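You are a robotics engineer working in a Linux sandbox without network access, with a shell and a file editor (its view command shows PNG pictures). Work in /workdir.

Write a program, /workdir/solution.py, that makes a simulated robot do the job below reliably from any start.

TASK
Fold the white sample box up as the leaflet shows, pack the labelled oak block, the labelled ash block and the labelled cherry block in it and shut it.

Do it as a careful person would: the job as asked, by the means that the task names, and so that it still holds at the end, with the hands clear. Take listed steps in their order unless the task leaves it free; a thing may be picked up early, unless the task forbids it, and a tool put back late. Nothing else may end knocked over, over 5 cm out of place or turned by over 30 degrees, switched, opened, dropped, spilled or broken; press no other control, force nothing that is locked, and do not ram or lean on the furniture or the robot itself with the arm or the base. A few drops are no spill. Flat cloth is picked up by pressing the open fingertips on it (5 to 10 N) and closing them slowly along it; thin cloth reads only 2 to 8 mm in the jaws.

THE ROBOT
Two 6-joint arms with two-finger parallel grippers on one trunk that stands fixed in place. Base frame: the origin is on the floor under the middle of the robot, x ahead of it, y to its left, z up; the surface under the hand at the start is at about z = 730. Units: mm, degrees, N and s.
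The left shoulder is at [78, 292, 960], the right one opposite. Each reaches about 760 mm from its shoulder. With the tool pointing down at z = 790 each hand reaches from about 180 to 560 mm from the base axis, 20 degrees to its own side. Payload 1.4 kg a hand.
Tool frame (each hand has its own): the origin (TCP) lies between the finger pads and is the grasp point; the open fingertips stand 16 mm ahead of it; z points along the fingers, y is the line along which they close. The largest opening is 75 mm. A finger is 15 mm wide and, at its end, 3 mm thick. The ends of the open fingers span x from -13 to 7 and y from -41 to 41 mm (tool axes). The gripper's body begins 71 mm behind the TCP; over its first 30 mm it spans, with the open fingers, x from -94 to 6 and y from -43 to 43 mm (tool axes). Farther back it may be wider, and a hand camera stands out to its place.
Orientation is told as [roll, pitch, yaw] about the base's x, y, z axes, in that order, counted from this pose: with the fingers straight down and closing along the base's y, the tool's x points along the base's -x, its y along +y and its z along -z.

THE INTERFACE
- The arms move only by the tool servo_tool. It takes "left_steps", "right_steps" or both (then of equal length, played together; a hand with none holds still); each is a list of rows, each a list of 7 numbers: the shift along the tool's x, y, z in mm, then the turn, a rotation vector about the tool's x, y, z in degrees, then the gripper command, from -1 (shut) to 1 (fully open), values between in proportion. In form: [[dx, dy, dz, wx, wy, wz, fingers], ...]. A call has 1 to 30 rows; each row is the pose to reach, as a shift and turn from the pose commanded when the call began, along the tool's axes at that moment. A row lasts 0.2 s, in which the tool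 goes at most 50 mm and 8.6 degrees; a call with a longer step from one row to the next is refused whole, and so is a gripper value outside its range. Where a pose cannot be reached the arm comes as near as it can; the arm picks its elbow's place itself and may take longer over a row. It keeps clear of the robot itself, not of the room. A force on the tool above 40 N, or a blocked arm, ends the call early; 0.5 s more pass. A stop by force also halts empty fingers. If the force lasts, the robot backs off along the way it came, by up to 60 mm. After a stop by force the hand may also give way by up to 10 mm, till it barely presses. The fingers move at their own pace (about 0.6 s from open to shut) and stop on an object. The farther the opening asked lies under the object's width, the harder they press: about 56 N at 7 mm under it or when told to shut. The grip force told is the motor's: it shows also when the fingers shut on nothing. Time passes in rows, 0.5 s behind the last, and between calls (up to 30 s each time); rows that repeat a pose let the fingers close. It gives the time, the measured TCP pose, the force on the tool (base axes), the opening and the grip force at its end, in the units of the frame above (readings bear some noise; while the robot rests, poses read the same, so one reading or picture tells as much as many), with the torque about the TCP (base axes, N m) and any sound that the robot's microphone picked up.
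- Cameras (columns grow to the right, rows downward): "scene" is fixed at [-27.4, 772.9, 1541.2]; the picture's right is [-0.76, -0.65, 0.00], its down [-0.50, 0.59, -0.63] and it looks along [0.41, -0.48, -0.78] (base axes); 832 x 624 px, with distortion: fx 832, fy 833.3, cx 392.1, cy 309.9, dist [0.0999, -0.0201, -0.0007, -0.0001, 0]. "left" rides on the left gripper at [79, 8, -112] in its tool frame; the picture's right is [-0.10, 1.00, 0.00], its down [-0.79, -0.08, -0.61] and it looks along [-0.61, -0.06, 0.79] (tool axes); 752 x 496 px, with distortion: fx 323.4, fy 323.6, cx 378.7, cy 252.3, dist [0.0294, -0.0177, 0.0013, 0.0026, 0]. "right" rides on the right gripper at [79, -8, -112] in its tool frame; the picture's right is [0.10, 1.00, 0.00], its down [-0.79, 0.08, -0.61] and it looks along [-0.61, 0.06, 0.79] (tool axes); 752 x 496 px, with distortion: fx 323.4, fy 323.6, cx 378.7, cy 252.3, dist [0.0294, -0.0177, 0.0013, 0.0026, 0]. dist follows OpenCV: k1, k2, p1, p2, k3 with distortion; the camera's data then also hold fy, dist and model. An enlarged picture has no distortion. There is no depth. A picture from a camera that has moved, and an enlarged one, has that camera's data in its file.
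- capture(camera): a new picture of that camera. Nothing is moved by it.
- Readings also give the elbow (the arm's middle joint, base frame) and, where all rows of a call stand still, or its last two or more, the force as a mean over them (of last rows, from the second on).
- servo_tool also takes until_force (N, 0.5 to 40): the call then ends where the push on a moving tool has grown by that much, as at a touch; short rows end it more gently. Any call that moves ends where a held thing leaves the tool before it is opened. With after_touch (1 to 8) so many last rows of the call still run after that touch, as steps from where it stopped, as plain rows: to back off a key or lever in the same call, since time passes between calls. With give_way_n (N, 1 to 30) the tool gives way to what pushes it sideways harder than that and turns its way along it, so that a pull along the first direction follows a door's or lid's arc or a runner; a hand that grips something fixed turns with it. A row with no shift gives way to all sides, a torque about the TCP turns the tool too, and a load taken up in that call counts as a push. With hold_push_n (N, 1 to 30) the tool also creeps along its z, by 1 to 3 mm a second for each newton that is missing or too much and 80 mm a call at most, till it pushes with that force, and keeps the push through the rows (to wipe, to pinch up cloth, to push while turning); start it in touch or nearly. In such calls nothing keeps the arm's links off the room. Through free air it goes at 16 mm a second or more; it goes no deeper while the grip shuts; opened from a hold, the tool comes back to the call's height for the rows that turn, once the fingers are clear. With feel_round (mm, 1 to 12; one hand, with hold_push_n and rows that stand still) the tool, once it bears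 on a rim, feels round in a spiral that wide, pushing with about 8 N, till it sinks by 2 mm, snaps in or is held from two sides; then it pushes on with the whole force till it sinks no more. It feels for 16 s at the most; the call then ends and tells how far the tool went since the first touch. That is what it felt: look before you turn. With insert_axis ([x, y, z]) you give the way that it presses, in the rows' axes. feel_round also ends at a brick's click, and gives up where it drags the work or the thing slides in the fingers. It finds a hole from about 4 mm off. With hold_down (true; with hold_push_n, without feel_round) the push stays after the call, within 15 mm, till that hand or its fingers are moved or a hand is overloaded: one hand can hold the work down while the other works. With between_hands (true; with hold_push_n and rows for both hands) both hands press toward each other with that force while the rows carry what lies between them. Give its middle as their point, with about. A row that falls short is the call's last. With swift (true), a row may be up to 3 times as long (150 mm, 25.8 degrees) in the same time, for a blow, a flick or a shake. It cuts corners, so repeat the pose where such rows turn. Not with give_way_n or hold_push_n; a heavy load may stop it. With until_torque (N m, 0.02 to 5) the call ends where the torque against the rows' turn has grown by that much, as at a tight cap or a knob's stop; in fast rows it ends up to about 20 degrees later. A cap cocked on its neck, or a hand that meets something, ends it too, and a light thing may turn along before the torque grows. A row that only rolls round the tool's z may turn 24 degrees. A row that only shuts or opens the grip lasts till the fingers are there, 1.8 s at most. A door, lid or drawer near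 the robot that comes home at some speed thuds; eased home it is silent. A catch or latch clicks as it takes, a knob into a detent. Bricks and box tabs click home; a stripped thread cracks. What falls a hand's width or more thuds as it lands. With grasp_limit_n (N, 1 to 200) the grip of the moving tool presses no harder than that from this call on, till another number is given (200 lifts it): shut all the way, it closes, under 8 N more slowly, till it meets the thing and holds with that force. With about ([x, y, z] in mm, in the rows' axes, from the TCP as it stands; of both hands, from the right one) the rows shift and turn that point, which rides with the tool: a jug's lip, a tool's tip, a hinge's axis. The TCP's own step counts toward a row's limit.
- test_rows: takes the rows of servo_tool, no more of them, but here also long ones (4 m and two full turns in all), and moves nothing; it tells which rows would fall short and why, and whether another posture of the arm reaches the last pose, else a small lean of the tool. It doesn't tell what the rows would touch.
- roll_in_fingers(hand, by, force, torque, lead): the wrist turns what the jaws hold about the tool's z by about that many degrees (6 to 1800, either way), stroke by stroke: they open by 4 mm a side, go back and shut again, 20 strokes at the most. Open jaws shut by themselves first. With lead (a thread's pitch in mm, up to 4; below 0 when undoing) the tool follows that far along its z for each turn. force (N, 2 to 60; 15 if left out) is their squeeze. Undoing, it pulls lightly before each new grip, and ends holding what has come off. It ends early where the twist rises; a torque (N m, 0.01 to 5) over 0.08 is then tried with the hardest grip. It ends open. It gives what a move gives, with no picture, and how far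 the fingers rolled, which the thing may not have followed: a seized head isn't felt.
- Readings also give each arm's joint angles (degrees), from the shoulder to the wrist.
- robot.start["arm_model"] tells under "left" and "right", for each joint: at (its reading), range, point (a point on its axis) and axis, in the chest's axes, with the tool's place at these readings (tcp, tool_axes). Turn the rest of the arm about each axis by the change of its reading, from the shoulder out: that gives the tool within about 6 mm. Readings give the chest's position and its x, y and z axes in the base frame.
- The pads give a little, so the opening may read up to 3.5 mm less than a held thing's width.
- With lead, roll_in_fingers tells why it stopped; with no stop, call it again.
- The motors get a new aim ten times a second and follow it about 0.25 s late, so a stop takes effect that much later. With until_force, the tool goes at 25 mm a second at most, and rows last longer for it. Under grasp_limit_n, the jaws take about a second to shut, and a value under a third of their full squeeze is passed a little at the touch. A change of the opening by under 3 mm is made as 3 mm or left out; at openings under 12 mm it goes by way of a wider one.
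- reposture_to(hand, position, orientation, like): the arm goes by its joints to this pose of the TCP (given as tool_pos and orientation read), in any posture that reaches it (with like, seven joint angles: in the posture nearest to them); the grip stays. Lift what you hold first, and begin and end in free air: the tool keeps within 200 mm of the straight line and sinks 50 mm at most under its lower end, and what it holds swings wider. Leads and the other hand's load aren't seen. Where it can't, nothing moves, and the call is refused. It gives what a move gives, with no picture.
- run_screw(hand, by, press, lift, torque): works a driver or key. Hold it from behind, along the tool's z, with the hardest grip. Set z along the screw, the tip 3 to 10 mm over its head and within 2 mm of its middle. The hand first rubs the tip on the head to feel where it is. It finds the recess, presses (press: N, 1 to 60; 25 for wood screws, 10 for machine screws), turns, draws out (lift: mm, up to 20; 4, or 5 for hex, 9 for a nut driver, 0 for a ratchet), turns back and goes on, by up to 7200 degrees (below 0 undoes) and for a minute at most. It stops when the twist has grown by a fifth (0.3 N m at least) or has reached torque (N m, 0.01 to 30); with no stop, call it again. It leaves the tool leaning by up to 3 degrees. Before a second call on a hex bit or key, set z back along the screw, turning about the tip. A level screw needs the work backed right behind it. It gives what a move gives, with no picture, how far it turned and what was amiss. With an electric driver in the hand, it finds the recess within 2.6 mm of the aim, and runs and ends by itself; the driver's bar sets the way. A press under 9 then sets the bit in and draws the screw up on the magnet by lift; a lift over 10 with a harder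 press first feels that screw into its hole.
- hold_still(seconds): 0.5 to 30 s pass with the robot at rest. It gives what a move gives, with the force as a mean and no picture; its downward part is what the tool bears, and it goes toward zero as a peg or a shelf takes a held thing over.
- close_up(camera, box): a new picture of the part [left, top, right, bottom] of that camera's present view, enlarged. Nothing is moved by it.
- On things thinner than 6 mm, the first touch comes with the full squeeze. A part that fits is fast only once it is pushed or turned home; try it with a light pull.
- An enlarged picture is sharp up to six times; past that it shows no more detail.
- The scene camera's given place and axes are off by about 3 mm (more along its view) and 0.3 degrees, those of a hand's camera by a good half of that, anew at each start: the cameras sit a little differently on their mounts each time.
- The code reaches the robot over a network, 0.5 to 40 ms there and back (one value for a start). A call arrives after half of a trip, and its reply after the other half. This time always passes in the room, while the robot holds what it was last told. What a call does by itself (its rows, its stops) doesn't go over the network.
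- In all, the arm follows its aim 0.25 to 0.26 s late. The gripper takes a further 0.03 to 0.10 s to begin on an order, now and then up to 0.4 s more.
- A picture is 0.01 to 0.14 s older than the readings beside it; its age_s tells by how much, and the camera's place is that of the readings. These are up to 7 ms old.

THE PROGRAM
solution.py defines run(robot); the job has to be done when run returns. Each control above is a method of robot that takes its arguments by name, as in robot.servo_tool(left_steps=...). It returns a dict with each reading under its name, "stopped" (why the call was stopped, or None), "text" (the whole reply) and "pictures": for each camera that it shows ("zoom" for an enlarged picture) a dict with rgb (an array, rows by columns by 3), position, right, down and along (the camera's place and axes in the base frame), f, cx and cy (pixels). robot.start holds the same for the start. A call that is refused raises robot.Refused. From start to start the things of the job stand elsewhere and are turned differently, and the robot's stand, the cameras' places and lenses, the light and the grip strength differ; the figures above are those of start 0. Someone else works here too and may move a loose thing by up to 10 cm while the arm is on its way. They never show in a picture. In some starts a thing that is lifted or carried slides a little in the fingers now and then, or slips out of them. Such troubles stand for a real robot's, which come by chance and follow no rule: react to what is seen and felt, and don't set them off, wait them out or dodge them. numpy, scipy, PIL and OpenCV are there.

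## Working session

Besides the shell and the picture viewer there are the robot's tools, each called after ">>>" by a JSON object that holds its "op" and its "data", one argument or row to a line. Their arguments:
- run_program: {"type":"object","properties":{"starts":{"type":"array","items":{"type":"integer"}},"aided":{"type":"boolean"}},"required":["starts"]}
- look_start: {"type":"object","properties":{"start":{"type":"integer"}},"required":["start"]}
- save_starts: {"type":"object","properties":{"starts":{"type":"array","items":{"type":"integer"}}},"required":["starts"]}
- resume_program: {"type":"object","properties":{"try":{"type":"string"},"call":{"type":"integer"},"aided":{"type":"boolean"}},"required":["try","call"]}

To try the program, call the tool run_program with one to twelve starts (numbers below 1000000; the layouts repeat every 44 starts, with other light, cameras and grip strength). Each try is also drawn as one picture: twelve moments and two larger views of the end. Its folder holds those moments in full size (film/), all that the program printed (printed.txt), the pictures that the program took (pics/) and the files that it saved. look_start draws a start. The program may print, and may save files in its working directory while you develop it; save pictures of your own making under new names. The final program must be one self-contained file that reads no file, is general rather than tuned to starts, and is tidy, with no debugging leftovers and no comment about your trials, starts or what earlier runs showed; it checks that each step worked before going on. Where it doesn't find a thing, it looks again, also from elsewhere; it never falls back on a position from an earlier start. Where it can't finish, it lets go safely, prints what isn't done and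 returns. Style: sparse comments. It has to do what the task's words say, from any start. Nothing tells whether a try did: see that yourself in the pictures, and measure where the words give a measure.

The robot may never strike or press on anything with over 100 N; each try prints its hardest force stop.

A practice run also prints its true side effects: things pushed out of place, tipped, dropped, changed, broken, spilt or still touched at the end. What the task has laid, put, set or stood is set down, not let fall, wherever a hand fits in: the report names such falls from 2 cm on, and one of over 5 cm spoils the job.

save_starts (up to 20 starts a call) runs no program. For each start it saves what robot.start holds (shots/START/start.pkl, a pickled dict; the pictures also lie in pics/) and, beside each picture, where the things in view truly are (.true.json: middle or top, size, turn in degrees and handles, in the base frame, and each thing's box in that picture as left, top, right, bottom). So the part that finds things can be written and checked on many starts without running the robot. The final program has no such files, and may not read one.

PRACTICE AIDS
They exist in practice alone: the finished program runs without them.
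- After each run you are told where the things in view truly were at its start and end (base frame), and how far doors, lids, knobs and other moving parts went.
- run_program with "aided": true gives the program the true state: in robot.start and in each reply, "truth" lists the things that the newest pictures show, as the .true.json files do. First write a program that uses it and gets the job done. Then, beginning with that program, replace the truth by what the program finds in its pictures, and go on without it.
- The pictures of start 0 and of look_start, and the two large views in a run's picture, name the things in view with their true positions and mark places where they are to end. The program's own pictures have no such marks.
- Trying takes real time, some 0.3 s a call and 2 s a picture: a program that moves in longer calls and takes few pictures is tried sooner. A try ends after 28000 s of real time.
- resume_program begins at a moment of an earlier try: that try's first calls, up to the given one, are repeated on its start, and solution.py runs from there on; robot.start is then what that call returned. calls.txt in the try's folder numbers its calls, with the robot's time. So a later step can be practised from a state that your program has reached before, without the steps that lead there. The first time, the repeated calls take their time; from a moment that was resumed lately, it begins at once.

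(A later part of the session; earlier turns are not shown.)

```bash
cd /workdir; cat src/core.py src/model.py
```

```text
"""Folds the sample box, packs the three blocks in it and shuts it."""
import re
from collections import namedtuple

import cv2
import numpy as np
from scipy.ndimage import map_coordinates
from scipy.optimize import least_squares
from scipy.spatial.distance import cdist

TABLE = 730.0
UP = np.array([0.0, 0.0, 1.0])
NONE = np.zeros(3)


class Trouble(Exception):
    """A step that could not be done."""


class NoWay(Trouble):
    """No clear way was found."""


# ---------------------------------------------------------------- geometry

def vec(*values):
    return np.array(values, float)


def unit(v):
    return np.asarray(v, float) / np.linalg.norm(v)


def rv(degrees):
    return cv2.Rodrigues(np.radians(np.asarray(degrees, float)))[0]


def turn_of(R):
    w = vec(R[2, 1] - R[1, 2], R[0, 2] - R[2, 0], R[1, 0] - R[0, 1]) / 2
    sine, cosine = np.linalg.norm(w), (np.trace(R) - 1) / 2
    if cosine < -0.99:
        return np.degrees(cv2.Rodrigues(np.ascontiguousarray(R))[0].ravel())
    return np.degrees(w * (np.arctan2(sine, cosine) / sine if sine > 1e-9 else 1.0))


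def T(R=np.eye(3), p=NONE):
    M = np.eye(4)
    M[:3, :3] = R
    M[:3, 3] = p
    return M


def inv(M):
    return T(M[:3, :3].T, -M[:3, :3].T @ M[:3, 3])


def apply(M, points):
    return np.asarray(points, float) @ M[:3, :3].T + M[:3, 3]


def about(point, degrees):
    R = rv(degrees)
    return T(R, point - R @ point)


def squared(R):
    U, _, V = np.linalg.svd(R)
    return U @ V


def blend(A, B, share):
    R = A[:3, :3] @ rv(turn_of(A[:3, :3].T @ B[:3, :3]) * share)
    return T(R, A[:3, 3] + (B[:3, 3] - A[:3, 3]) * share)


def gap(A, B):
    return np.linalg.norm(B[:3, 3] - A[:3, 3]), np.linalg.norm(turn_of(A[:3, :3].T @ B[:3, :3]))


def flat_pose(x, y, yaw, z=TABLE):
    return T(rv([0, 0, yaw]), [x, y, z])


def yaw_of(M):
    return np.degrees(np.arctan2(M[1, 0], M[0, 0]))


def wrap(angle, period=360.0):
    return (angle + period / 2) % period - period / 2


def cos(degrees):
    return np.cos(np.radians(degrees))


def sin(degrees):
    return np.sin(np.radians(degrees))


# ---------------------------------------------------------------- the arms

DOWN = np.diag([-1.0, 1.0, -1.0])
TIP = vec(1.5, 0, 16)
JOINTS = [0, 1, 3, 4, 5, 6]
STIFFNESS = np.radians([80, 80, 80, 10, 10, 10])  # N m per degree
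FRICTION = vec(0.25, 1.0, 0.6, 0.5, 0.48, 0.42)  # degrees of lag
GIVE = 0.16  # mm per N that the readings don't show

# A pose of the tool, the force it is to exert at the tool point `at`, and its opening.
Aim = namedtuple('Aim', 'pose force at opening', defaults=(NONE, TIP, None))


def stacked(aims):
    return Aim(*(np.array(column, float) for column in zip(*aims)))


def moved(frame, aim):
    return aim._replace(pose=frame @ aim.pose, force=aim.force @ frame[:3, :3].T)


def lifted(aim, height):
    return aim._replace(pose=T(p=UP * height) @ aim.pose, force=NONE)


def pressing(aim, press, sideways=NONE):
    return aim._replace(pose=T(p=-UP * GIVE * press) @ aim.pose, force=sideways - press * UP)


def placed(point, R, at=TIP):
    return T(R, np.asarray(point, float) - R @ at)


def leaning(heading, lean):
    """Fingers level with each other, pointing down and by `lean` toward the heading."""
    return rv([0, 0, heading]) @ rv([0, -lean, 0]) @ DOWN


def sole(lean):
    return vec(1.5 + 5.5 * np.clip(lean / 5, -1, 1), 0, 16)


class Kinematics:
    def __init__(self, model, chest):
        self.axes = np.array([unit(a) for a in np.array(model['axis'])[JOINTS]])
        self.points = p = np.array(model['point'])[JOINTS] + chest
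        self.zero = np.array(model['at'])[JOINTS]
        self.limits = np.array(model['range'], float)[JOINTS]
        self.tool = T(squared(np.array(model['tool_axes']).T), np.array(model['tcp']) + chest)
        wrist = p[5] + self.axes[5] * ((p[4] - p[5]) @ self.axes[5])
        self.wrist = apply(inv(self.tool), wrist)
        self.lengths = np.linalg.norm([p[2] - p[1], p[3] - p[2], wrist - p[3]], axis=1)
        self.neck = np.linalg.norm((p[1] - p[0])[:2])
        shapes = self.shape(self.pose(self.zero + np.eye(7, 6, -1)))[0]
        self.signs = np.sign(np.diag(shapes[1:] - shapes[0]))
        self.origin = self.zero - self.signs * shapes[0]

    def chain(self, q):
        """The tool's pose, and each joint's axis and a point on it; q may hold many postures."""
        M, axes, points = np.broadcast_to(np.eye(4), q.shape[:-1] + (4, 4)), [], []
        for axis, point, angle in zip(self.axes, self.points, (q - self.zero).T):
            axes.append(M[..., :3, :3] @ axis)
            points.append(M[..., :3, :3] @ point + M[..., :3, 3])
            K = np.zeros((4, 4))
            K[:3] = np.c_[np.cross(np.eye(3), axis), np.cross(point, axis)]
            M = M @ (np.eye(4) + np.multiply.outer(sin(angle), K) + np.multiply.outer(1 - cos(angle), K @ K))
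        return M @ self.tool, np.stack(axes, -2), np.stack(points, -2)

    def pose(self, q):
        return self.chain(q)[0]

    def torques(self, q, force, at):
        M, axes, points = self.chain(q)
        point = (M[..., :3, :3] @ at[..., None])[..., 0] + M[..., :3, 3]
        return (np.cross(axes, point[..., None, :] - points) * force[..., None, :]).sum(-1) / 1000

    def shape(self, poses):
        """For many poses at once: the links' angles, the reach left, and shoulder, elbow and wrist points."""
        upper, fore, hand = self.lengths
        x, z = poses[:, :3, 0], poses[:, :3, 2]
        wrist = poses[:, :3, :3] @ self.wrist + poses[:, :3, 3]
        heading = np.arctan2(*(wrist - self.points[0])[:, 1::-1].T)
        out = np.c_[np.cos(heading), np.sin(heading), 0 * heading]

        def ray(rise):
            return out * np.cos(rise)[:, None] + UP * np.sin(rise)[:, None]
        shoulder = vec(*self.points[0][:2], self.points[1][2]) + self.neck * out
        pitch = np.arctan2((z * out).sum(1), -z[:, 2]) - np.pi / 2
        knuckle = wrist - hand * ray(pitch)
        d = knuckle - shoulder
        span = np.linalg.norm(d, axis=1)
        rise = np.arctan2(d[:, 2], (d * out).sum(1)) + np.arccos(
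            np.clip((upper ** 2 + span ** 2 - fore ** 2) / (2 * upper * span), -1, 1))
        bend = np.arccos(np.clip((span ** 2 - upper ** 2 - fore ** 2) / (2 * upper * fore), -1, 1))
        across = ray(pitch + np.pi / 2)
        sway = np.arcsin(np.clip((z * np.cross(UP, out)).sum(1), -1, 1))
        roll = np.arctan2((np.cross(x, across) * z).sum(1), -(x * across).sum(1))
        angles = np.degrees(np.c_[heading, rise, bend, rise - bend - pitch, sway, roll])
        return angles, upper + fore - span, (shoulder, shoulder + upper * ray(rise), knuckle, wrist, across)

    def inverse(self, poses):
        """Joint angles for each pose, and the degrees left to the nearest limit."""
        angles, reach, _ = self.shape(poses)
        q = self.origin + self.signs * angles
        slack = np.minimum(q - self.limits[:, 0], self.limits[:, 1] - q).min(1)
        return q, np.minimum(slack, reach / 2 - 1)


class Arm:
    """Plans in true coordinates and makes up for joint offsets, friction and softness."""

    def __init__(self, cell, hand):
        start = cell.robot.start
        self.cell, self.hand = cell, hand
        self.kin = Kinematics(start['arm_model'][hand], vec(0, 0, round(start['chest position'][2])))
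        self.offset, self.bias, self.lag = np.zeros(6), vec(0, 0, -0.3, 0, 0, 0), FRICTION.copy()
        self.opening, self.adrift, self.laden = self.read('opening'), False, False
        self.rest, self.brace = vec(-15, -5, 95, 70, 90, 0), None
        self.restart()

    def read(self, name):
        return self.cell.reply[f'{self.hand}_{name}']

    def joints(self):
        return np.array(self.read('joint angles'))[JOINTS]

    def read_pose(self):
        roll, pitch, yaw = self.read('orientation')
        return T(rv([0, 0, yaw]) @ rv([0, pitch, 0]) @ rv([roll, 0, 0]) @ DOWN, self.read('tool_pos'))

    def restart(self):
        self.sent, self.q = self.read_pose(), self.joints()
        self.side, self.torque, self.force = np.zeros(6), np.zeros(6), NONE

    def pose(self):
        return self.kin.pose(self.joints() + self.offset)

    def goal(self):
        return self.kin.pose(self.q + self.offset)

    def command(self, q, torque):
        self.side = np.clip(self.side + (q - self.q) / 0.05, -1, 1)
        self.q, self.torque = q, torque
        row = {self: (self.kin.pose(q + self.bias + self.lag * self.side + torque / STIFFNESS), self.opening)}
        if self.brace:
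            arm, hold = self.brace
            row.update(arm.command(arm.q, arm.kin.torques(arm.q, hold.force - self.force * (0.5, 0.5, 0), hold.at)))
        return row

    def solve(self, pose):
        (q,), (slack,) = self.kin.inverse(pose[None])
        if slack < -4:
            raise Trouble('a pose is out of the %s arm\'s reach' % self.hand)
        return q - self.offset

    def row(self, aim):
        q, self.force = self.solve(aim.pose), aim.force
        return self.command(q, self.kin.torques(q, aim.force, aim.at))

    def move(self, *aims, step=30.0, turn=6.0, hold=0, ease=False, **options):
        """Goes through the aims in straight lines."""
        rows = []
        for aim in aims:
            self.solve(aim.pose)
        for aim in aims:
            A, B, torque, force = self.goal() @ T(p=aim.at), aim.pose @ T(p=aim.at), self.torque, self.force
            change = np.abs(self.kin.torques(self.q, aim.force, aim.at) - torque).max()
            count = int(np.ceil(max(*np.divide(gap(A, B), (step, turn)), change / 0.7, 1.0) - 0.01))
            self.opening = self.opening if aim.opening is None else aim.opening
            shares = np.arange(1, count + 1) / count
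            if ease and aim is aims[-1]:
                shares = np.r_[shares[:-1], 1 - vec(0.45, 0.15, 0.03, 0) / count]
            for share in shares:
                q = self.kin.inverse((blend(A, B, share) @ T(p=-aim.at))[None])[0][0] - self.offset
                self.force = force + share * (aim.force - force)
                rows.append(self.command(q, torque + share * (self.kin.torques(q, aim.force, aim.at) - torque)))
        self.send(rows + rows[-1:] * hold, **options)

    def follow(self, aims, limit=8.0, gain=0.7, **options):
        """Goes from aim to aim against a load, adding what force it takes to stay on the way."""
        extra = NONE
        for aim in aims:
            self.move(aim._replace(force=aim.force + extra), **options)
            levers = self.kin.torques(self.q, np.eye(3), aim.at)
            give = levers / STIFFNESS @ levers.T * np.radians(1000) + GIVE * np.eye(3)
            extra = extra + gain * np.linalg.solve(give, apply(aim.pose, aim.at) - apply(self.pose(), aim.at))
            extra = extra * min(1, limit / np.linalg.norm(extra))
            self.cell.spy(self, extra, aim.at)  #D

    def swing(self, *stops, pace=7.0):
        rows = []
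        for q in stops:
            start = self.q
            count = int(np.ceil(max(np.abs((q - start) / [0.8, 0.8, 1, 1, 1, 1.2]).max() / pace, 1)))
            rows += [self.command(start + (q - start) * (i + 1) / count, np.zeros(6)) for i in range(count)]
        self.send(rows)

    def grip(self, opening, hold=0, **options):
        self.opening = opening
        self.send([self.command(self.q, self.torque)] * (1 + hold), **options)

    def settle(self, within=1.5):
        """In free air, corrects what the readings say is left of the way."""
        for _ in range(2):
            shift, turn = gap(self.pose() @ T(p=TIP), self.goal() @ T(p=TIP))
            if shift < within and turn < 0.4 * within:
                return
            error = np.clip(self.q - self.joints(), -1.2, 1.2)
            before = self.bias + self.lag * self.side
            self.side = np.where(np.abs(error) > 0.25, np.sign(error), self.side)
            self.bias = np.clip(self.bias + 0.5 * error, -1.2, 1.2)
            after = self.bias + self.lag * self.side
            self.send([{self: (self.kin.pose(self.q + before + (after - before) * share), self.opening)}
                       for share in (0.55, 0.8, 0.93, 1.0)])

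    def send(self, rows, **options):
        """Each row tells the pose to command and the opening, for this arm and for one that braces it."""
        arms, again = list(rows[0]), 0
        while rows:
            steps, last = [], {arm: arm.sent for arm in arms}
            for row in rows:
                count = int(max(max(np.divide(gap(last[arm], row[arm][0]), (49.0, 8.4))) for arm in arms)) + 1
                steps += [{arm: (blend(last[arm], row[arm][0], (i + 1) / count), row[arm][1]) for arm in arms}
                          for i in range(count)]
                last = {arm: row[arm][0] for arm in arms}
            tables, rows = {}, steps[30:]
            for arm in arms:
                back, table = inv(arm.sent), tables.setdefault(arm.hand + '_steps', [])
                for arm.sent, opening in (step[arm] for step in steps[:30]):
                    D = back @ arm.sent
                    table.append([float(x) for x in (*D[:3, 3], *turn_of(D[:3, :3]), opening / 37.5 - 1)])
            reply = self.cell.reply = self.cell.robot.servo_tool(**tables, **options)
            self.cell.heard += reply.get('heard') or ''
            short = [float(mm) + 4 * float(degrees)
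                     for mm, degrees in re.findall(r'short by ([\d.]+) mm and ([\d.]+) degrees', reply['text'])]
            for arm in arms:
                arm.adrift |= bool(short or reply['stopped'])
            # A pad that merely comes off the card stops the call too.
            parted = re.search(r'row (\d+).*left the tool', reply['stopped'] or '')
            if parted and not self.laden and again < 4:
                rows, again = steps[max(int(parted.group(1)) - 2, 0):], again + 1
                for arm in arms:
                    arm.sent = arm.read_pose()
            elif reply['stopped'] or max(short, default=0) > 12:
                for arm in arms:
                    arm.restart()
                raise Trouble('the %s arm was stopped' % self.hand)

    def anchor(self):
        """In free air after a stop: commands a known pose, from which the rows count again."""
        R = self.sent[:3, :3] @ DOWN
        angles = np.degrees([np.arctan2(R[2, 1], R[2, 2]), -np.arcsin(R[2, 0]), np.arctan2(R[1, 0], R[0, 0])])
        self.cell.reply = self.cell.robot.reposture_to(hand=self.hand, position=self.sent[:3, 3].tolist(),
                                                       orientation=angles.tolist(), like=list(self.read('joint angles')))
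        self.adrift = False

# ---------------------------------------------------------------- the blank
# Box axes: u across the box, v from its front toward the lid, w up from the table.

CARD = 3.0


def mirrored(points):
    return points + [(-u, v) for u, v in points[::-1]]


def make_panels():
    """name: (parent, point on the crease, crease axis, outline, outline edges that are creases)"""
    panels = {
        'base': (None, None, None, mirrored([(96.5, -86.5), (96.5, 86.5)]), range(4)),
        'front': ('base', (0, -86.5), (-1, 0), mirrored([(97.5, -134.7), (97.5, -86.5)]), (1, 3)),
        'top': ('front', (0, -134.7), (-1, 0), mirrored([(93.2, -141.4), (93.2, -134.7)]), (1, 3)),
        'inner': ('top', (0, -141.4), (-1, 0),
                  mirrored([(35.0, -186.0), (37.0, -189.2), (68.2, -189.2), (70.2, -186.0), (90.3, -186.0),
                            (93.0, -141.4)]), (5,)),
        'back': ('base', (0, 86.5), (1, 0), mirrored([(96.2, 86.5), (96.2, 134.7)]), (1, 3)),
        'lid': ('back', (0, 134.7), (1, 0), mirrored([(92.2, 134.7), (92.2, 297.2)]), range(4)),
        'tuck': ('lid', (0, 297.2), (1, 0), mirrored([(86.7, 297.2), (75.3, 336.3)]), (3,)),
    }
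    for tag, s in (('+', 1), ('-', -1)):
        def half(points):
            return [(s * u, v) for u, v in points]
        panels['side' + tag] = ('base', (s * 96.5, 0), (0, -s),
                                half([(96.5, -83.2), (143.5, -83.2), (143.5, 83.2), (96.5, 83.2)]), (0, 2, 3))
        panels['front ear' + tag] = ('side' + tag, (0, -83.2), (-1, 0),
                                     half([(99.6, -83.2), (99.6, -142.2), (131.8, -142.2), (141.8, -122.0),
                                           (141.8, -83.2)]), (4,))
        panels['back ear' + tag] = ('side' + tag, (0, 83.2), (1, 0),
                                    half([(99.6, 83.2), (99.6, 138.3), (132.0, 138.3), (141.8, 118.3),
                                          (141.8, 83.2)]), (4,))
        panels['wing' + tag] = ('lid', (s * 92.2, 0), (0, -s),
                                half([(92.2, 140.7), (99.5, 142.0), (107.0, 147.3), (115.3, 156.5),
                                      (123.5, 169.3), (131.7, 185.3), (131.7, 274.5), (92.2, 290.2)]), (7,))
    return panels


PANELS = make_panels()
CREASES = [name for name in PANELS if name != 'base']
SLOTS = [[(s * 34.4, -77.2), (s * 70.8, -77.2), (s * 70.8, -81.7), (s * 34.4, -81.7)] for s in (1, -1)]


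def panel_frames(angles):
    """For each panel, the motion that takes its place in the flat blank to its folded place."""
    frames = {'base': np.eye(4)}
    for name in CREASES:
        parent, point, axis = PANELS[name][:3]
        p = np.array([*point, CARD / 2])
        R = rv(np.array([*axis, 0.0]) * angles.get(name, 0.0))
        frames[name] = frames[parent] @ T(R, p - R @ p)
    return frames


def edge_samples(spacing=5.0):
    """Points on the cut edges of the flat blank, their outward normals and their panels."""
    points, normals, owners = [], [], []
    outlines = [(name, p[3], p[4], 1) for name, p in PANELS.items()] + [('base', s, (1, 3), -1) for s in SLOTS]
    for name, outline, creases, sense in outlines:
        a = np.array(outline, float)
        b = np.roll(a, -1, 0)
        sense *= np.sign(np.sum(a[:, 0] * b[:, 1] - a[:, 1] * b[:, 0]))
        for i, (p, q) in enumerate(zip(a, b)):
            length = np.linalg.norm(q - p)
            if i in creases or length < 6:
                continue
            n = max(1, int(length / spacing))
            for t in (np.arange(n) + 1) / (n + 1):
                points.append(p + t * (q - p))
                normals.append(sense * np.array([q[1] - p[1], p[0] - q[0]]) / length)
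                owners.append(name)
    return np.array(points), np.array(normals), np.array(owners)


EDGE_POINTS, EDGE_NORMALS, EDGE_OWNERS = edge_samples()


def face_samples(spacing=12.0):
    samples = {}
    for name, panel in PANELS.items():
        outline = np.array(panel[3], np.float32)
        low, high = outline.min(0), outline.max(0)
        u, v = (np.linspace(a, b, int((b - a) / spacing) + 2) for a, b in zip(low, high))
        samples[name] = np.array([(x, y, CARD / 2) for x in u for y in v
                                  if cv2.pointPolygonTest(outline, (float(x), float(y)), True) > -2])
    return samples


FACE_POINTS = face_samples()


def card_points(angles, names=PANELS, above=8.0):
    """Points of the panels that stand up from the table, in box axes."""
    frames = panel_frames(angles)
    points = np.concatenate([apply(frames[name], FACE_POINTS[name]) for name in names])
    return np.r_[points[points[:, 2] > above], [(0, 0, -500)]]
```

```bash
cd /workdir; cat src/plan.py src/place.py
```

```text
# ---------------------------------------------------------------- keeping clear

# Balls in tool axes (x, y, z, radius); a finger's y counts outward from its pad.
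FINGER = np.array([(1.5, 1, 10, 6), (-3, 3, -3, 9), (-3, 4, -20, 11), (-22, 4, -14, 9), (-5, 9, -42, 14),
                   (-42, 7, -36, 13), (-30, 12, -56, 15), (-66, 10, -52, 13), (-89, 14, -64, 15), (-44, 12, -74, 15)])
HOUSING = np.array([(x, y, -75, 22) for x in (-10, -44, -78) for y in (-24, 24)]
                   + [(-44, 0, z, 33) for z in (-112, -145, -175)]
                   + [(5, 0, -122, 13), (32, 0, -122, 12), (58, 0, -122, 12), (87, 0, -123, 19)])
HAND = np.r_[FINGER, FINGER * vec(1, -1, 1, 1), HOUSING][:, :3]
SPREAD = np.outer(np.repeat([0.5, -0.5, 0], [len(FINGER), len(FINGER), len(HOUSING)]), [0, 1, 0])
RADII = np.r_[FINGER[:, 3], FINGER[:, 3], HOUSING[:, 3], 34, 36, 36, 44, 42, 42, 42, 42, 46, 42, 42]
TIPS = [0, 1, len(FINGER), len(FINGER) + 1]
PLATFORM = vec(-300, -440, 795), vec(175, 440, 868)


def balls(arm, poses, opening):
    """Centres of the balls that cover the arm, for each pose."""
    own = HAND + np.multiply.outer(opening, SPREAD)
    shoulder, elbow, knuckle, wrist, across = arm.kin.shape(poses)[2]
    links = ([wrist + 74 * across, (2 * wrist + knuckle) / 3 + 66 * across, (2 * wrist + knuckle) / 3 - 10 * across]
             + [knuckle + (elbow - knuckle) * k for k in np.linspace(0, 1, 6)]
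             + [elbow + (shoulder - elbow) * k for k in (0.25, 0.5)])
    return np.concatenate([own @ poses[:, :3, :3].transpose(0, 2, 1) + poses[:, None, :3, 3], np.stack(links, 1)], 1)


def outside(points, low, high):
    d = np.maximum(low - points, points - high)
    return np.linalg.norm(np.maximum(d, 0), axis=-1) + np.minimum(d.max(-1), 0)


def apart(centres, points, radii=0.0):
    """For each set of balls, its distance from the points."""
    return ((cdist(centres.reshape(-1, 3), points) - radii).min(1).reshape(len(centres), -1) - RADII).min(1)


def body_room(arm, centres):
    """How far the balls are from the robot's platform, and the hand from its own shoulder and upper arm."""
    hand, shoulder = centres[:, :len(HAND)], arm.kin.points[0] * (1, 1, 0)
    own = np.concatenate([centres[:, -2:], np.broadcast_to(shoulder + np.outer((890, 960), UP), (len(centres), 2, 3))], 1)
    near = np.linalg.norm(hand[:, :, None] - own[:, None], axis=-1) - RADII[:len(HAND), None] - (42, 42, 58, 70)
    return np.minimum((outside(centres, *PLATFORM) - RADII).min(1), near.min((1, 2)))


def room(cell, arm, poses, opening):
    """For each pose, how far the arm is from its limits and from the fixed things."""
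    centres = balls(arm, poses, opening)
    margins = [2 * arm.kin.inverse(poses)[1], body_room(arm, centres),
               np.delete(centres[..., 2] - RADII - TABLE, TIPS, 1).min(1) * 3]
    for frame, low, high in cell.obstacles.values():
        margins.append((outside(apply(inv(frame), centres), low, high) - RADII).min(1))
    return np.min(margins, 0)


def loaded(cell, arm, aims):
    """Room for the stacked aims and for the poses commanded to exert their forces, and how far those lead."""
    q = arm.kin.inverse(aims.pose)[0] - arm.offset
    led = arm.kin.pose(q + arm.kin.torques(q, aims.force, aims.at) / STIFFNESS)
    centres = balls(arm, led, aims.opening)
    margin = np.min([room(cell, arm, aims.pose, aims.opening), 4 * arm.kin.inverse(led)[1] + 4, body_room(arm, centres)], 0)
    return margin, centres, np.linalg.norm(led[:, :3, 3] - aims.pose[:, :3, 3], axis=1)


def backed(pose, distance):
    return pose @ T(p=-UP * distance)


def raised(pose, height):
    return T(p=UP * max(0.0, TABLE + height - apply(pose, TIP)[2])) @ pose


def way_room(cell, arm, stops):
    """The least room on a way that goes by the joints from stop to stop."""
    q = np.concatenate([np.linspace(a, b, int(np.abs(b - a).max() / 3) + 2)[1:] for a, b in zip(stops, stops[1:])])
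    poses, other = arm.kin.pose(q + arm.offset), cell.other(arm)
    centres = balls(arm, poses, arm.opening)
    return min(room(cell, arm, poses, arm.opening).min(), apart(centres, cell.card()).min(),
               apart(centres, balls(other, other.pose()[None], other.opening)[0], RADII).min() - 8)


def travel(cell, arm, pose):
    """Through the air to the pose, by the shortest way that is clear."""
    def joints(M):
        (q,), (slack,) = arm.kin.inverse(M[None])
        return q - arm.offset if slack > -1 else None
    if arm.adrift:
        arm.anchor()
    here, end = arm.goal(), joints(pose)
    if end is None:
        raise Trouble('a pose is out of reach')
    ways = [[arm.q, end]]
    for height in (90, 140, 200):
        for a, b in ((raised(here, height), raised(pose, height)),
                     (backed(here, height - 50), backed(pose, height - 50))):
            stops = [q for q in (joints(a), joints(b)) if q is not None]
            ways += [[arm.q, *stops, end]]
    plain, dice = ways[1:], np.random.default_rng(0)
    for i in range(150):
        way = plain[i % len(plain)]
        middle = (way[1] + way[-2] + arm.rest * i / 75) / (2 + i / 75) + dice.normal(0, 8 + i / 8, 6)
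        if np.all(np.abs(middle - arm.kin.limits.mean(1)) < np.ptp(arm.kin.limits, axis=1) / 2 - 4):
            ways.append([way[0], way[1], middle, way[-2], way[-1]])
    enough = min(16.0, way_room(cell, arm, [end, end]) - 2, way_room(cell, arm, [arm.q, arm.q]) - 2)
    margins = []
    for i, way in enumerate(ways):
        margins.append(way_room(cell, arm, way))
        if max(margins) >= enough - i / 25:
            break
    if max(margins) < min(enough - 5, 0):
        raise NoWay('there is no clear way for the %s arm' % arm.hand)
    arm.swing(*ways[int(np.argmax(margins))][1:])


def retreat(cell, arm, distance):
    """Draws the hand back and up, as far as the arm can and by the line that has most room."""
    here, other = arm.goal(), cell.other(arm)
    others, options = balls(other, other.goal()[None], other.opening)[0], []
    for upward in (0.5, 0.0, 1.0):
        way = unit(upward * UP - (1 - upward) * here[:3, 2]) * distance
        poses = np.array([T(p=way * share) @ here for share in np.linspace(0, 1, 9)])
        margin = np.minimum(room(cell, arm, poses, arm.opening), apart(balls(arm, poses, arm.opening), others, RADII) - 4)
        count = np.argmax(np.r_[margin < min(margin[0], 2) - 1, True])
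        options.append((count, poses[count - 1]))
    arm.move(Aim(max(options, key=lambda option: option[0])[1]), step=15)


def park(cell, arm):
    if np.abs(arm.q - arm.rest).max() > 3:
        travel(cell, arm, arm.kin.pose(arm.rest + arm.offset))


def bring(cell, arm, aim):
    """To the aim, with the other arm sent to rest if it is in the way."""
    arm.opening = aim.opening
    other = cell.other(arm)
    if apart(balls(arm, aim.pose[None], aim.opening), balls(other, other.pose()[None], other.opening)[0], RADII) < 20:
        park(cell, other)
    try:
        travel(cell, arm, aim.pose)
    except NoWay:
        park(cell, other)
        travel(cell, arm, aim.pose)

# ---------------------------------------------------------------- placing and holding the box

Choice = namedtuple('Choice', 'score work holds')
HOLD_WIDTH, LONGEST_LEAD = 30.0, 102.0


class Work:
    """One way for one hand to do a job on the box. Its aims are in box axes."""
    cost = 0.0

    def __init__(self, cell, arm):
        self.cell, self.arm, self.fix = cell, arm, np.eye(4)

    def strain(self, spots):
        """What it costs to have the box held at these spots."""
        return 0.0

    def go(self, *aims, **options):
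        self.arm.move(*[moved(self.cell.box @ self.fix, aim) for aim in aims], **options)

    def row(self, aim):
        self.arm.opening = aim.opening
        return self.arm.row(moved(self.cell.box @ self.fix, aim))

    def follow(self, *aims):
        self.arm.follow([moved(self.cell.box @ self.fix, aim) for aim in aims], step=8)

    def come(self, aim):
        bring(self.cell, self.arm, moved(self.cell.box, aim))

    def stand(self, aim, press, sideways=NONE):
        self.go(lifted(aim, 8), step=15, ease=True)
        self.arm.settle()
        self.go(lifted(aim, 0), *(pressing(aim, n) for n in (2, 4, 8) if n < press), pressing(aim, press, sideways), step=3)

    def touch(self, aim, press=7.0):
        """Stands on the aim and takes its height from what is felt."""
        self.stand(aim, press)
        error = self.where(aim.at)[2] - apply(pressing(aim, press).pose, aim.at)[2]
        self.fix = T(p=UP * np.clip(error, -5, 5)) @ self.fix
        print('   touch', round(error, 1))  #D

    def step_off(self, aim, height):
        self.go(pressing(aim, 3), lifted(aim, 4), lifted(aim, height), step=15)

    def where(self, at):
        return apply(inv(self.cell.box @ self.fix) @ self.arm.pose(), at)


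def footholds(spots, opening, leans=(-15, 0, 15, 25, 35, 42)):
    return [Aim(placed((*spot, CARD), leaning(heading, lean), sole(lean)), NONE, sole(lean), opening)
            for spot in spots for heading in range(-180, 180, 15) for lean in leans]


def capped(margin):
    return np.minimum(margin, 25) + 0.05 * margin


class Holds:
    """The aims at which the other hand may press on the box while the work is at these points of its outline."""

    def __init__(self, aims, press, during=slice(None), card=None):
        self.aims, self.press, self.during, self.card = aims, press, during, card
        self.stack = stacked([pressing(aim, 1.0) for aim in aims])
        self.spots = np.array([apply(aim.pose, aim.at) for aim in aims])

    def reachable(self, cell, box, arm):
        aims = moved(box, self.stack._replace(force=self.stack.force * self.press))
        near = np.flatnonzero(arm.kin.inverse(aims.pose)[1] > 0)
        aims = Aim(*(column[near] for column in aims))
        press = self.press * np.minimum(1, LONGEST_LEAD / loaded(cell, arm, aims)[2])
        margin, led, _ = loaded(cell, arm, aims._replace(force=aims.force * press[:, None] / self.press))
        cost = 5 * np.arccos(-aims.pose[:, 2, 2].clip(-1, 1)) + 0.5 * (self.press - press)
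        good = np.flatnonzero(margin > 0)
        return near[good], margin[good], cost[good], press[good], balls(arm, aims.pose[good], aims.opening[good]), led[good]

    def best(self, reachable, work, own, ahead, card, ceiling, floor):
        index, margin, cost, press, centres, led = reachable
        best, own, ahead = (floor, None), own[self.during], ahead[self.during]
        if not len(index):
            return best
        points, radii = own.reshape(-1, 3), np.tile(RADII, len(own))
        margin = np.minimum(margin, apart(centres, points, radii) - 8)
        cost = cost + (work.strain(self.spots[index]) if self.card is None else 0)
        for i in np.argsort(cost - capped(margin))[:60]:
            if min(ceiling, capped(margin[i]) - cost[i]) <= best[0]:
                break
            m = min(margin[i], 2 * apart(centres[i:i + 1], card)[0],
                    apart(np.array([led[i], centres[i]]), np.r_[points, ahead.reshape(-1, 3)], np.tile(radii, 2)).min() - 4)
            if min(ceiling, capped(m) - cost[i]) > best[0]:
                best = min(ceiling, capped(m) - cost[i]), self.aims[index[i]]._replace(force=-UP * press[i])
        return best


def standing_on(spots, press):
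    return Holds(footholds(spots, HOLD_WIDTH), press)


class Job:
    """The ways of doing one job, and what the other hand has to do meanwhile."""

    def __init__(self, cell, works, moving=(), sweep=(), *holds):
        self.cell, self.works, self.holds = cell, works, holds
        self.outlines = {arm: stacked([aim for work in works if work.arm is arm for aim in work.outline()])
                         for arm in {work.arm for work in works}}
        self.still = card_points(cell.angles, [name for name in PANELS if name not in moving])
        self.swept = np.concatenate([self.still] + [card_points({**cell.angles, **angles}, moving) for angles in sweep])

    def rate_works(self, box):
        rated = []
        for arm, outline in self.outlines.items():
            works = [work for work in self.works if work.arm is arm]
            aims = moved(box, outline)
            margin, led, _ = loaded(self.cell, arm, aims)
            centres = balls(arm, aims.pose, aims.opening)
            margin = margin.reshape(len(works), -1).min(1)
            for work, m, own, ahead in zip(works, margin, np.split(centres, len(works)), np.split(led, len(works))):
                if m > 0:
                    m = min(m, 3 * apart(own, apply(box, self.still)).min() + 10)
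                rated.append((capped(m) - work.cost, work, own, ahead))
        return sorted(rated, key=lambda item: -item[0])

    def rate(self, box, enough=-99.0):
        best, reachable = Choice(enough, None, ()), {}
        for score, work, own, ahead in self.rate_works(box)[:16 * max(1, len(self.holds)) ** 2]:
            if score <= best.score:
                break
            other, chosen = self.cell.other(work.arm), []
            for holds in self.holds:
                if (holds, other) not in reachable:
                    reachable[holds, other] = holds.reachable(self.cell, box, other)
                card = apply(box, self.swept if holds.card is None else holds.card)
                score, hold = holds.best(reachable[holds, other], work, own, ahead, card, score, best.score)
                if hold is None:
                    break
                chosen.append(hold)
            else:
                best = Choice(score, work, chosen)
        return best


def fits(cell, box, points):
    """By how much the box at that place clears the leaflet and the board, and stays on the table."""
    points = apply(box, points)
    margins = [outside(apply(inv(frame), points), low, high).min() for frame, low, high in cell.obstacles.values()]
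    return min(margins + [apply(box, (0, 50, 0))[0] - cell.table_edge - 50])


def better_place(cell, job, least):
    """The nearest place for the box where the job has room to spare."""
    points = card_points(cell.angles, above=-9)[:-1:3]
    here = vec(*cell.box[:2, 3], yaw_of(cell.box))
    yaws = range(-36, 37, 9) if standing(cell) else here[2:]
    grid = np.array([(x, y, yaw) for x in range(330, 520, 15) for y in range(0, 300, 25) for yaw in yaws], float)
    grid = grid[np.argsort(np.linalg.norm((grid - here) * (1, 0.6, 2.2), axis=1))]
    best, tried = (least, None), []
    for place in grid:
        box = flat_pose(*place)
        margin = fits(cell, box, points)
        if margin < 12 or any(np.abs((place - p) / (16, 26, 10)).max() < 1 and s < -25 for p, s in tried):
            continue
        if min(fits(cell, blend(cell.box, box, share), points) for share in (0.33, 0.67)) < min(6, fits(cell, cell.box, points) - 3):
            continue
        score = job.rate(box).score
        tried.append((place, score))
        score = min(score, 1.3 * margin)
        if score > best[0]:
            best = (score, box)
        if best[1] is not None and best[0] > 21 - len(tried) / 12 or len(tried) > 200:
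            break
    print('   searched', len(tried), round(best[0]), best[1] is not None and (best[1][:2, 3], round(yaw_of(best[1]))))  #D
    return best[1]


def standing(cell):
    return [name for name in ('side+', 'side-') if cell.angles[name] > 50]


def best_handle(cell, handles, goal, ignored=()):
    """Of the aims at which a hand could move the box, the one with most room all the way."""
    stack = stacked(handles)
    card = apply(cell.box, card_points(cell.angles, [name for name in PANELS if name not in ignored]))
    cost, options = 20 - 20 * np.abs(stack.pose[:, 2, 2]), []
    for arm in cell.arms.values():
        margin = np.min([loaded(cell, arm, moved(blend(cell.box, goal, share), stack))[0] for share in (0, 0.5, 1)], 0)
        best = np.argsort(cost - capped(margin))[:40]
        clear = apart(balls(arm, cell.box @ stack.pose[best], stack.opening[best]), card)
        options += zip(capped(np.minimum(margin[best], 2 * clear)) - cost[best], [arm] * 40, best)
    score, arm, index = max(options, key=lambda option: option[0])
    return score, Work(cell, arm), handles[index]


def wall_handles(cell, name):
    side = np.sign(PANELS[name][1][0])
    return [Aim(placed((side * 96.5, v, 34), leaning(heading, lean), NONE), NONE, NONE, 44.0)
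            for v in (-40, -20, 0, 20, 40) for heading in (90, -90) for lean in (-15, 0, 15, 30)]


def carry(cell, goal, sides=None):
    """Takes the box by a standing side and slides it to the goal, or as far toward it as a hand can."""
    for share in (1.0, 0.6, 0.3):
        end = blend(cell.box, goal, share)
        score, hand, grasp = max((best_handle(cell, wall_handles(cell, name), end, [name]) for name in sides or standing(cell)),
                                 key=lambda option: option[0])
        if score > 2:
            break
    else:
        return slide(cell, goal)
    park(cell, cell.other(hand.arm))
    hand.come(lifted(grasp, 45))
    hand.go(lifted(grasp, 25), grasp, step=15, ease=True)
    hand.arm.grip(1.0, grasp_limit_n=20)
    print('   carry', hand.arm.hand, hand.arm.read('opening'), hand.arm.read('grasp_force'))  #D
    cell.box = end
    hand.go(grasp._replace(opening=1.0), step=15, turn=4, ease=True)
    hand.arm.settle()
    u = apply(grasp.pose, NONE)[0]
    upright = moved(about(vec(u, 0, 0), (0, -6 * np.sign(u), 0)), grasp)
    hand.go(upright._replace(opening=1.0), hold=1)
    hand.go(upright, hold=1)
    hand.go(lifted(grasp, 70), step=15)
    return hand.arm


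def slide(cell, goal, press=8.0):
    """Shifts the box under two fingertips, which can't turn it."""
    way = goal[:3, 3] - cell.box[:3, 3]
    end = T(p=1.15 * way) @ cell.box
    holds = footholds([(0, 0), (0, 40), (0, -30)], 70, (0, 15, 25, 35))
    score, hand, hold = best_handle(cell, holds, end)
    if score < -3:
        raise Trouble('the box is out of reach')
    park(cell, cell.other(hand.arm))
    hand.come(lifted(hold, 30))
    hand.stand(hold, press)
    cell.box = end
    hand.go(pressing(hold, press, 0.35 * press * way / max(np.linalg.norm(way), 6) @ end[:3, :3]), step=12, hold=1)
    hand.step_off(hold, 60)
    cell.box = T(p=-0.15 * way) @ end
    return hand.arm


def arrange(cell, job, least=8.0):
    """How to do the job; the box is slid elsewhere first if the arms have too little room."""
    for _ in range(4):
        choice = job.rate(cell.box)
        if choice.score >= least:
            break
        goal = better_place(cell, job, choice.score + 3)
        if goal is None:
            break
        cell.check((carry if standing(cell) else slide)(cell, goal))
    else:
        choice = job.rate(cell.box)
    if choice.score < -4:
        raise Trouble('the arms have no room at the box')
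    tell(cell, choice)  #D
    return choice
```

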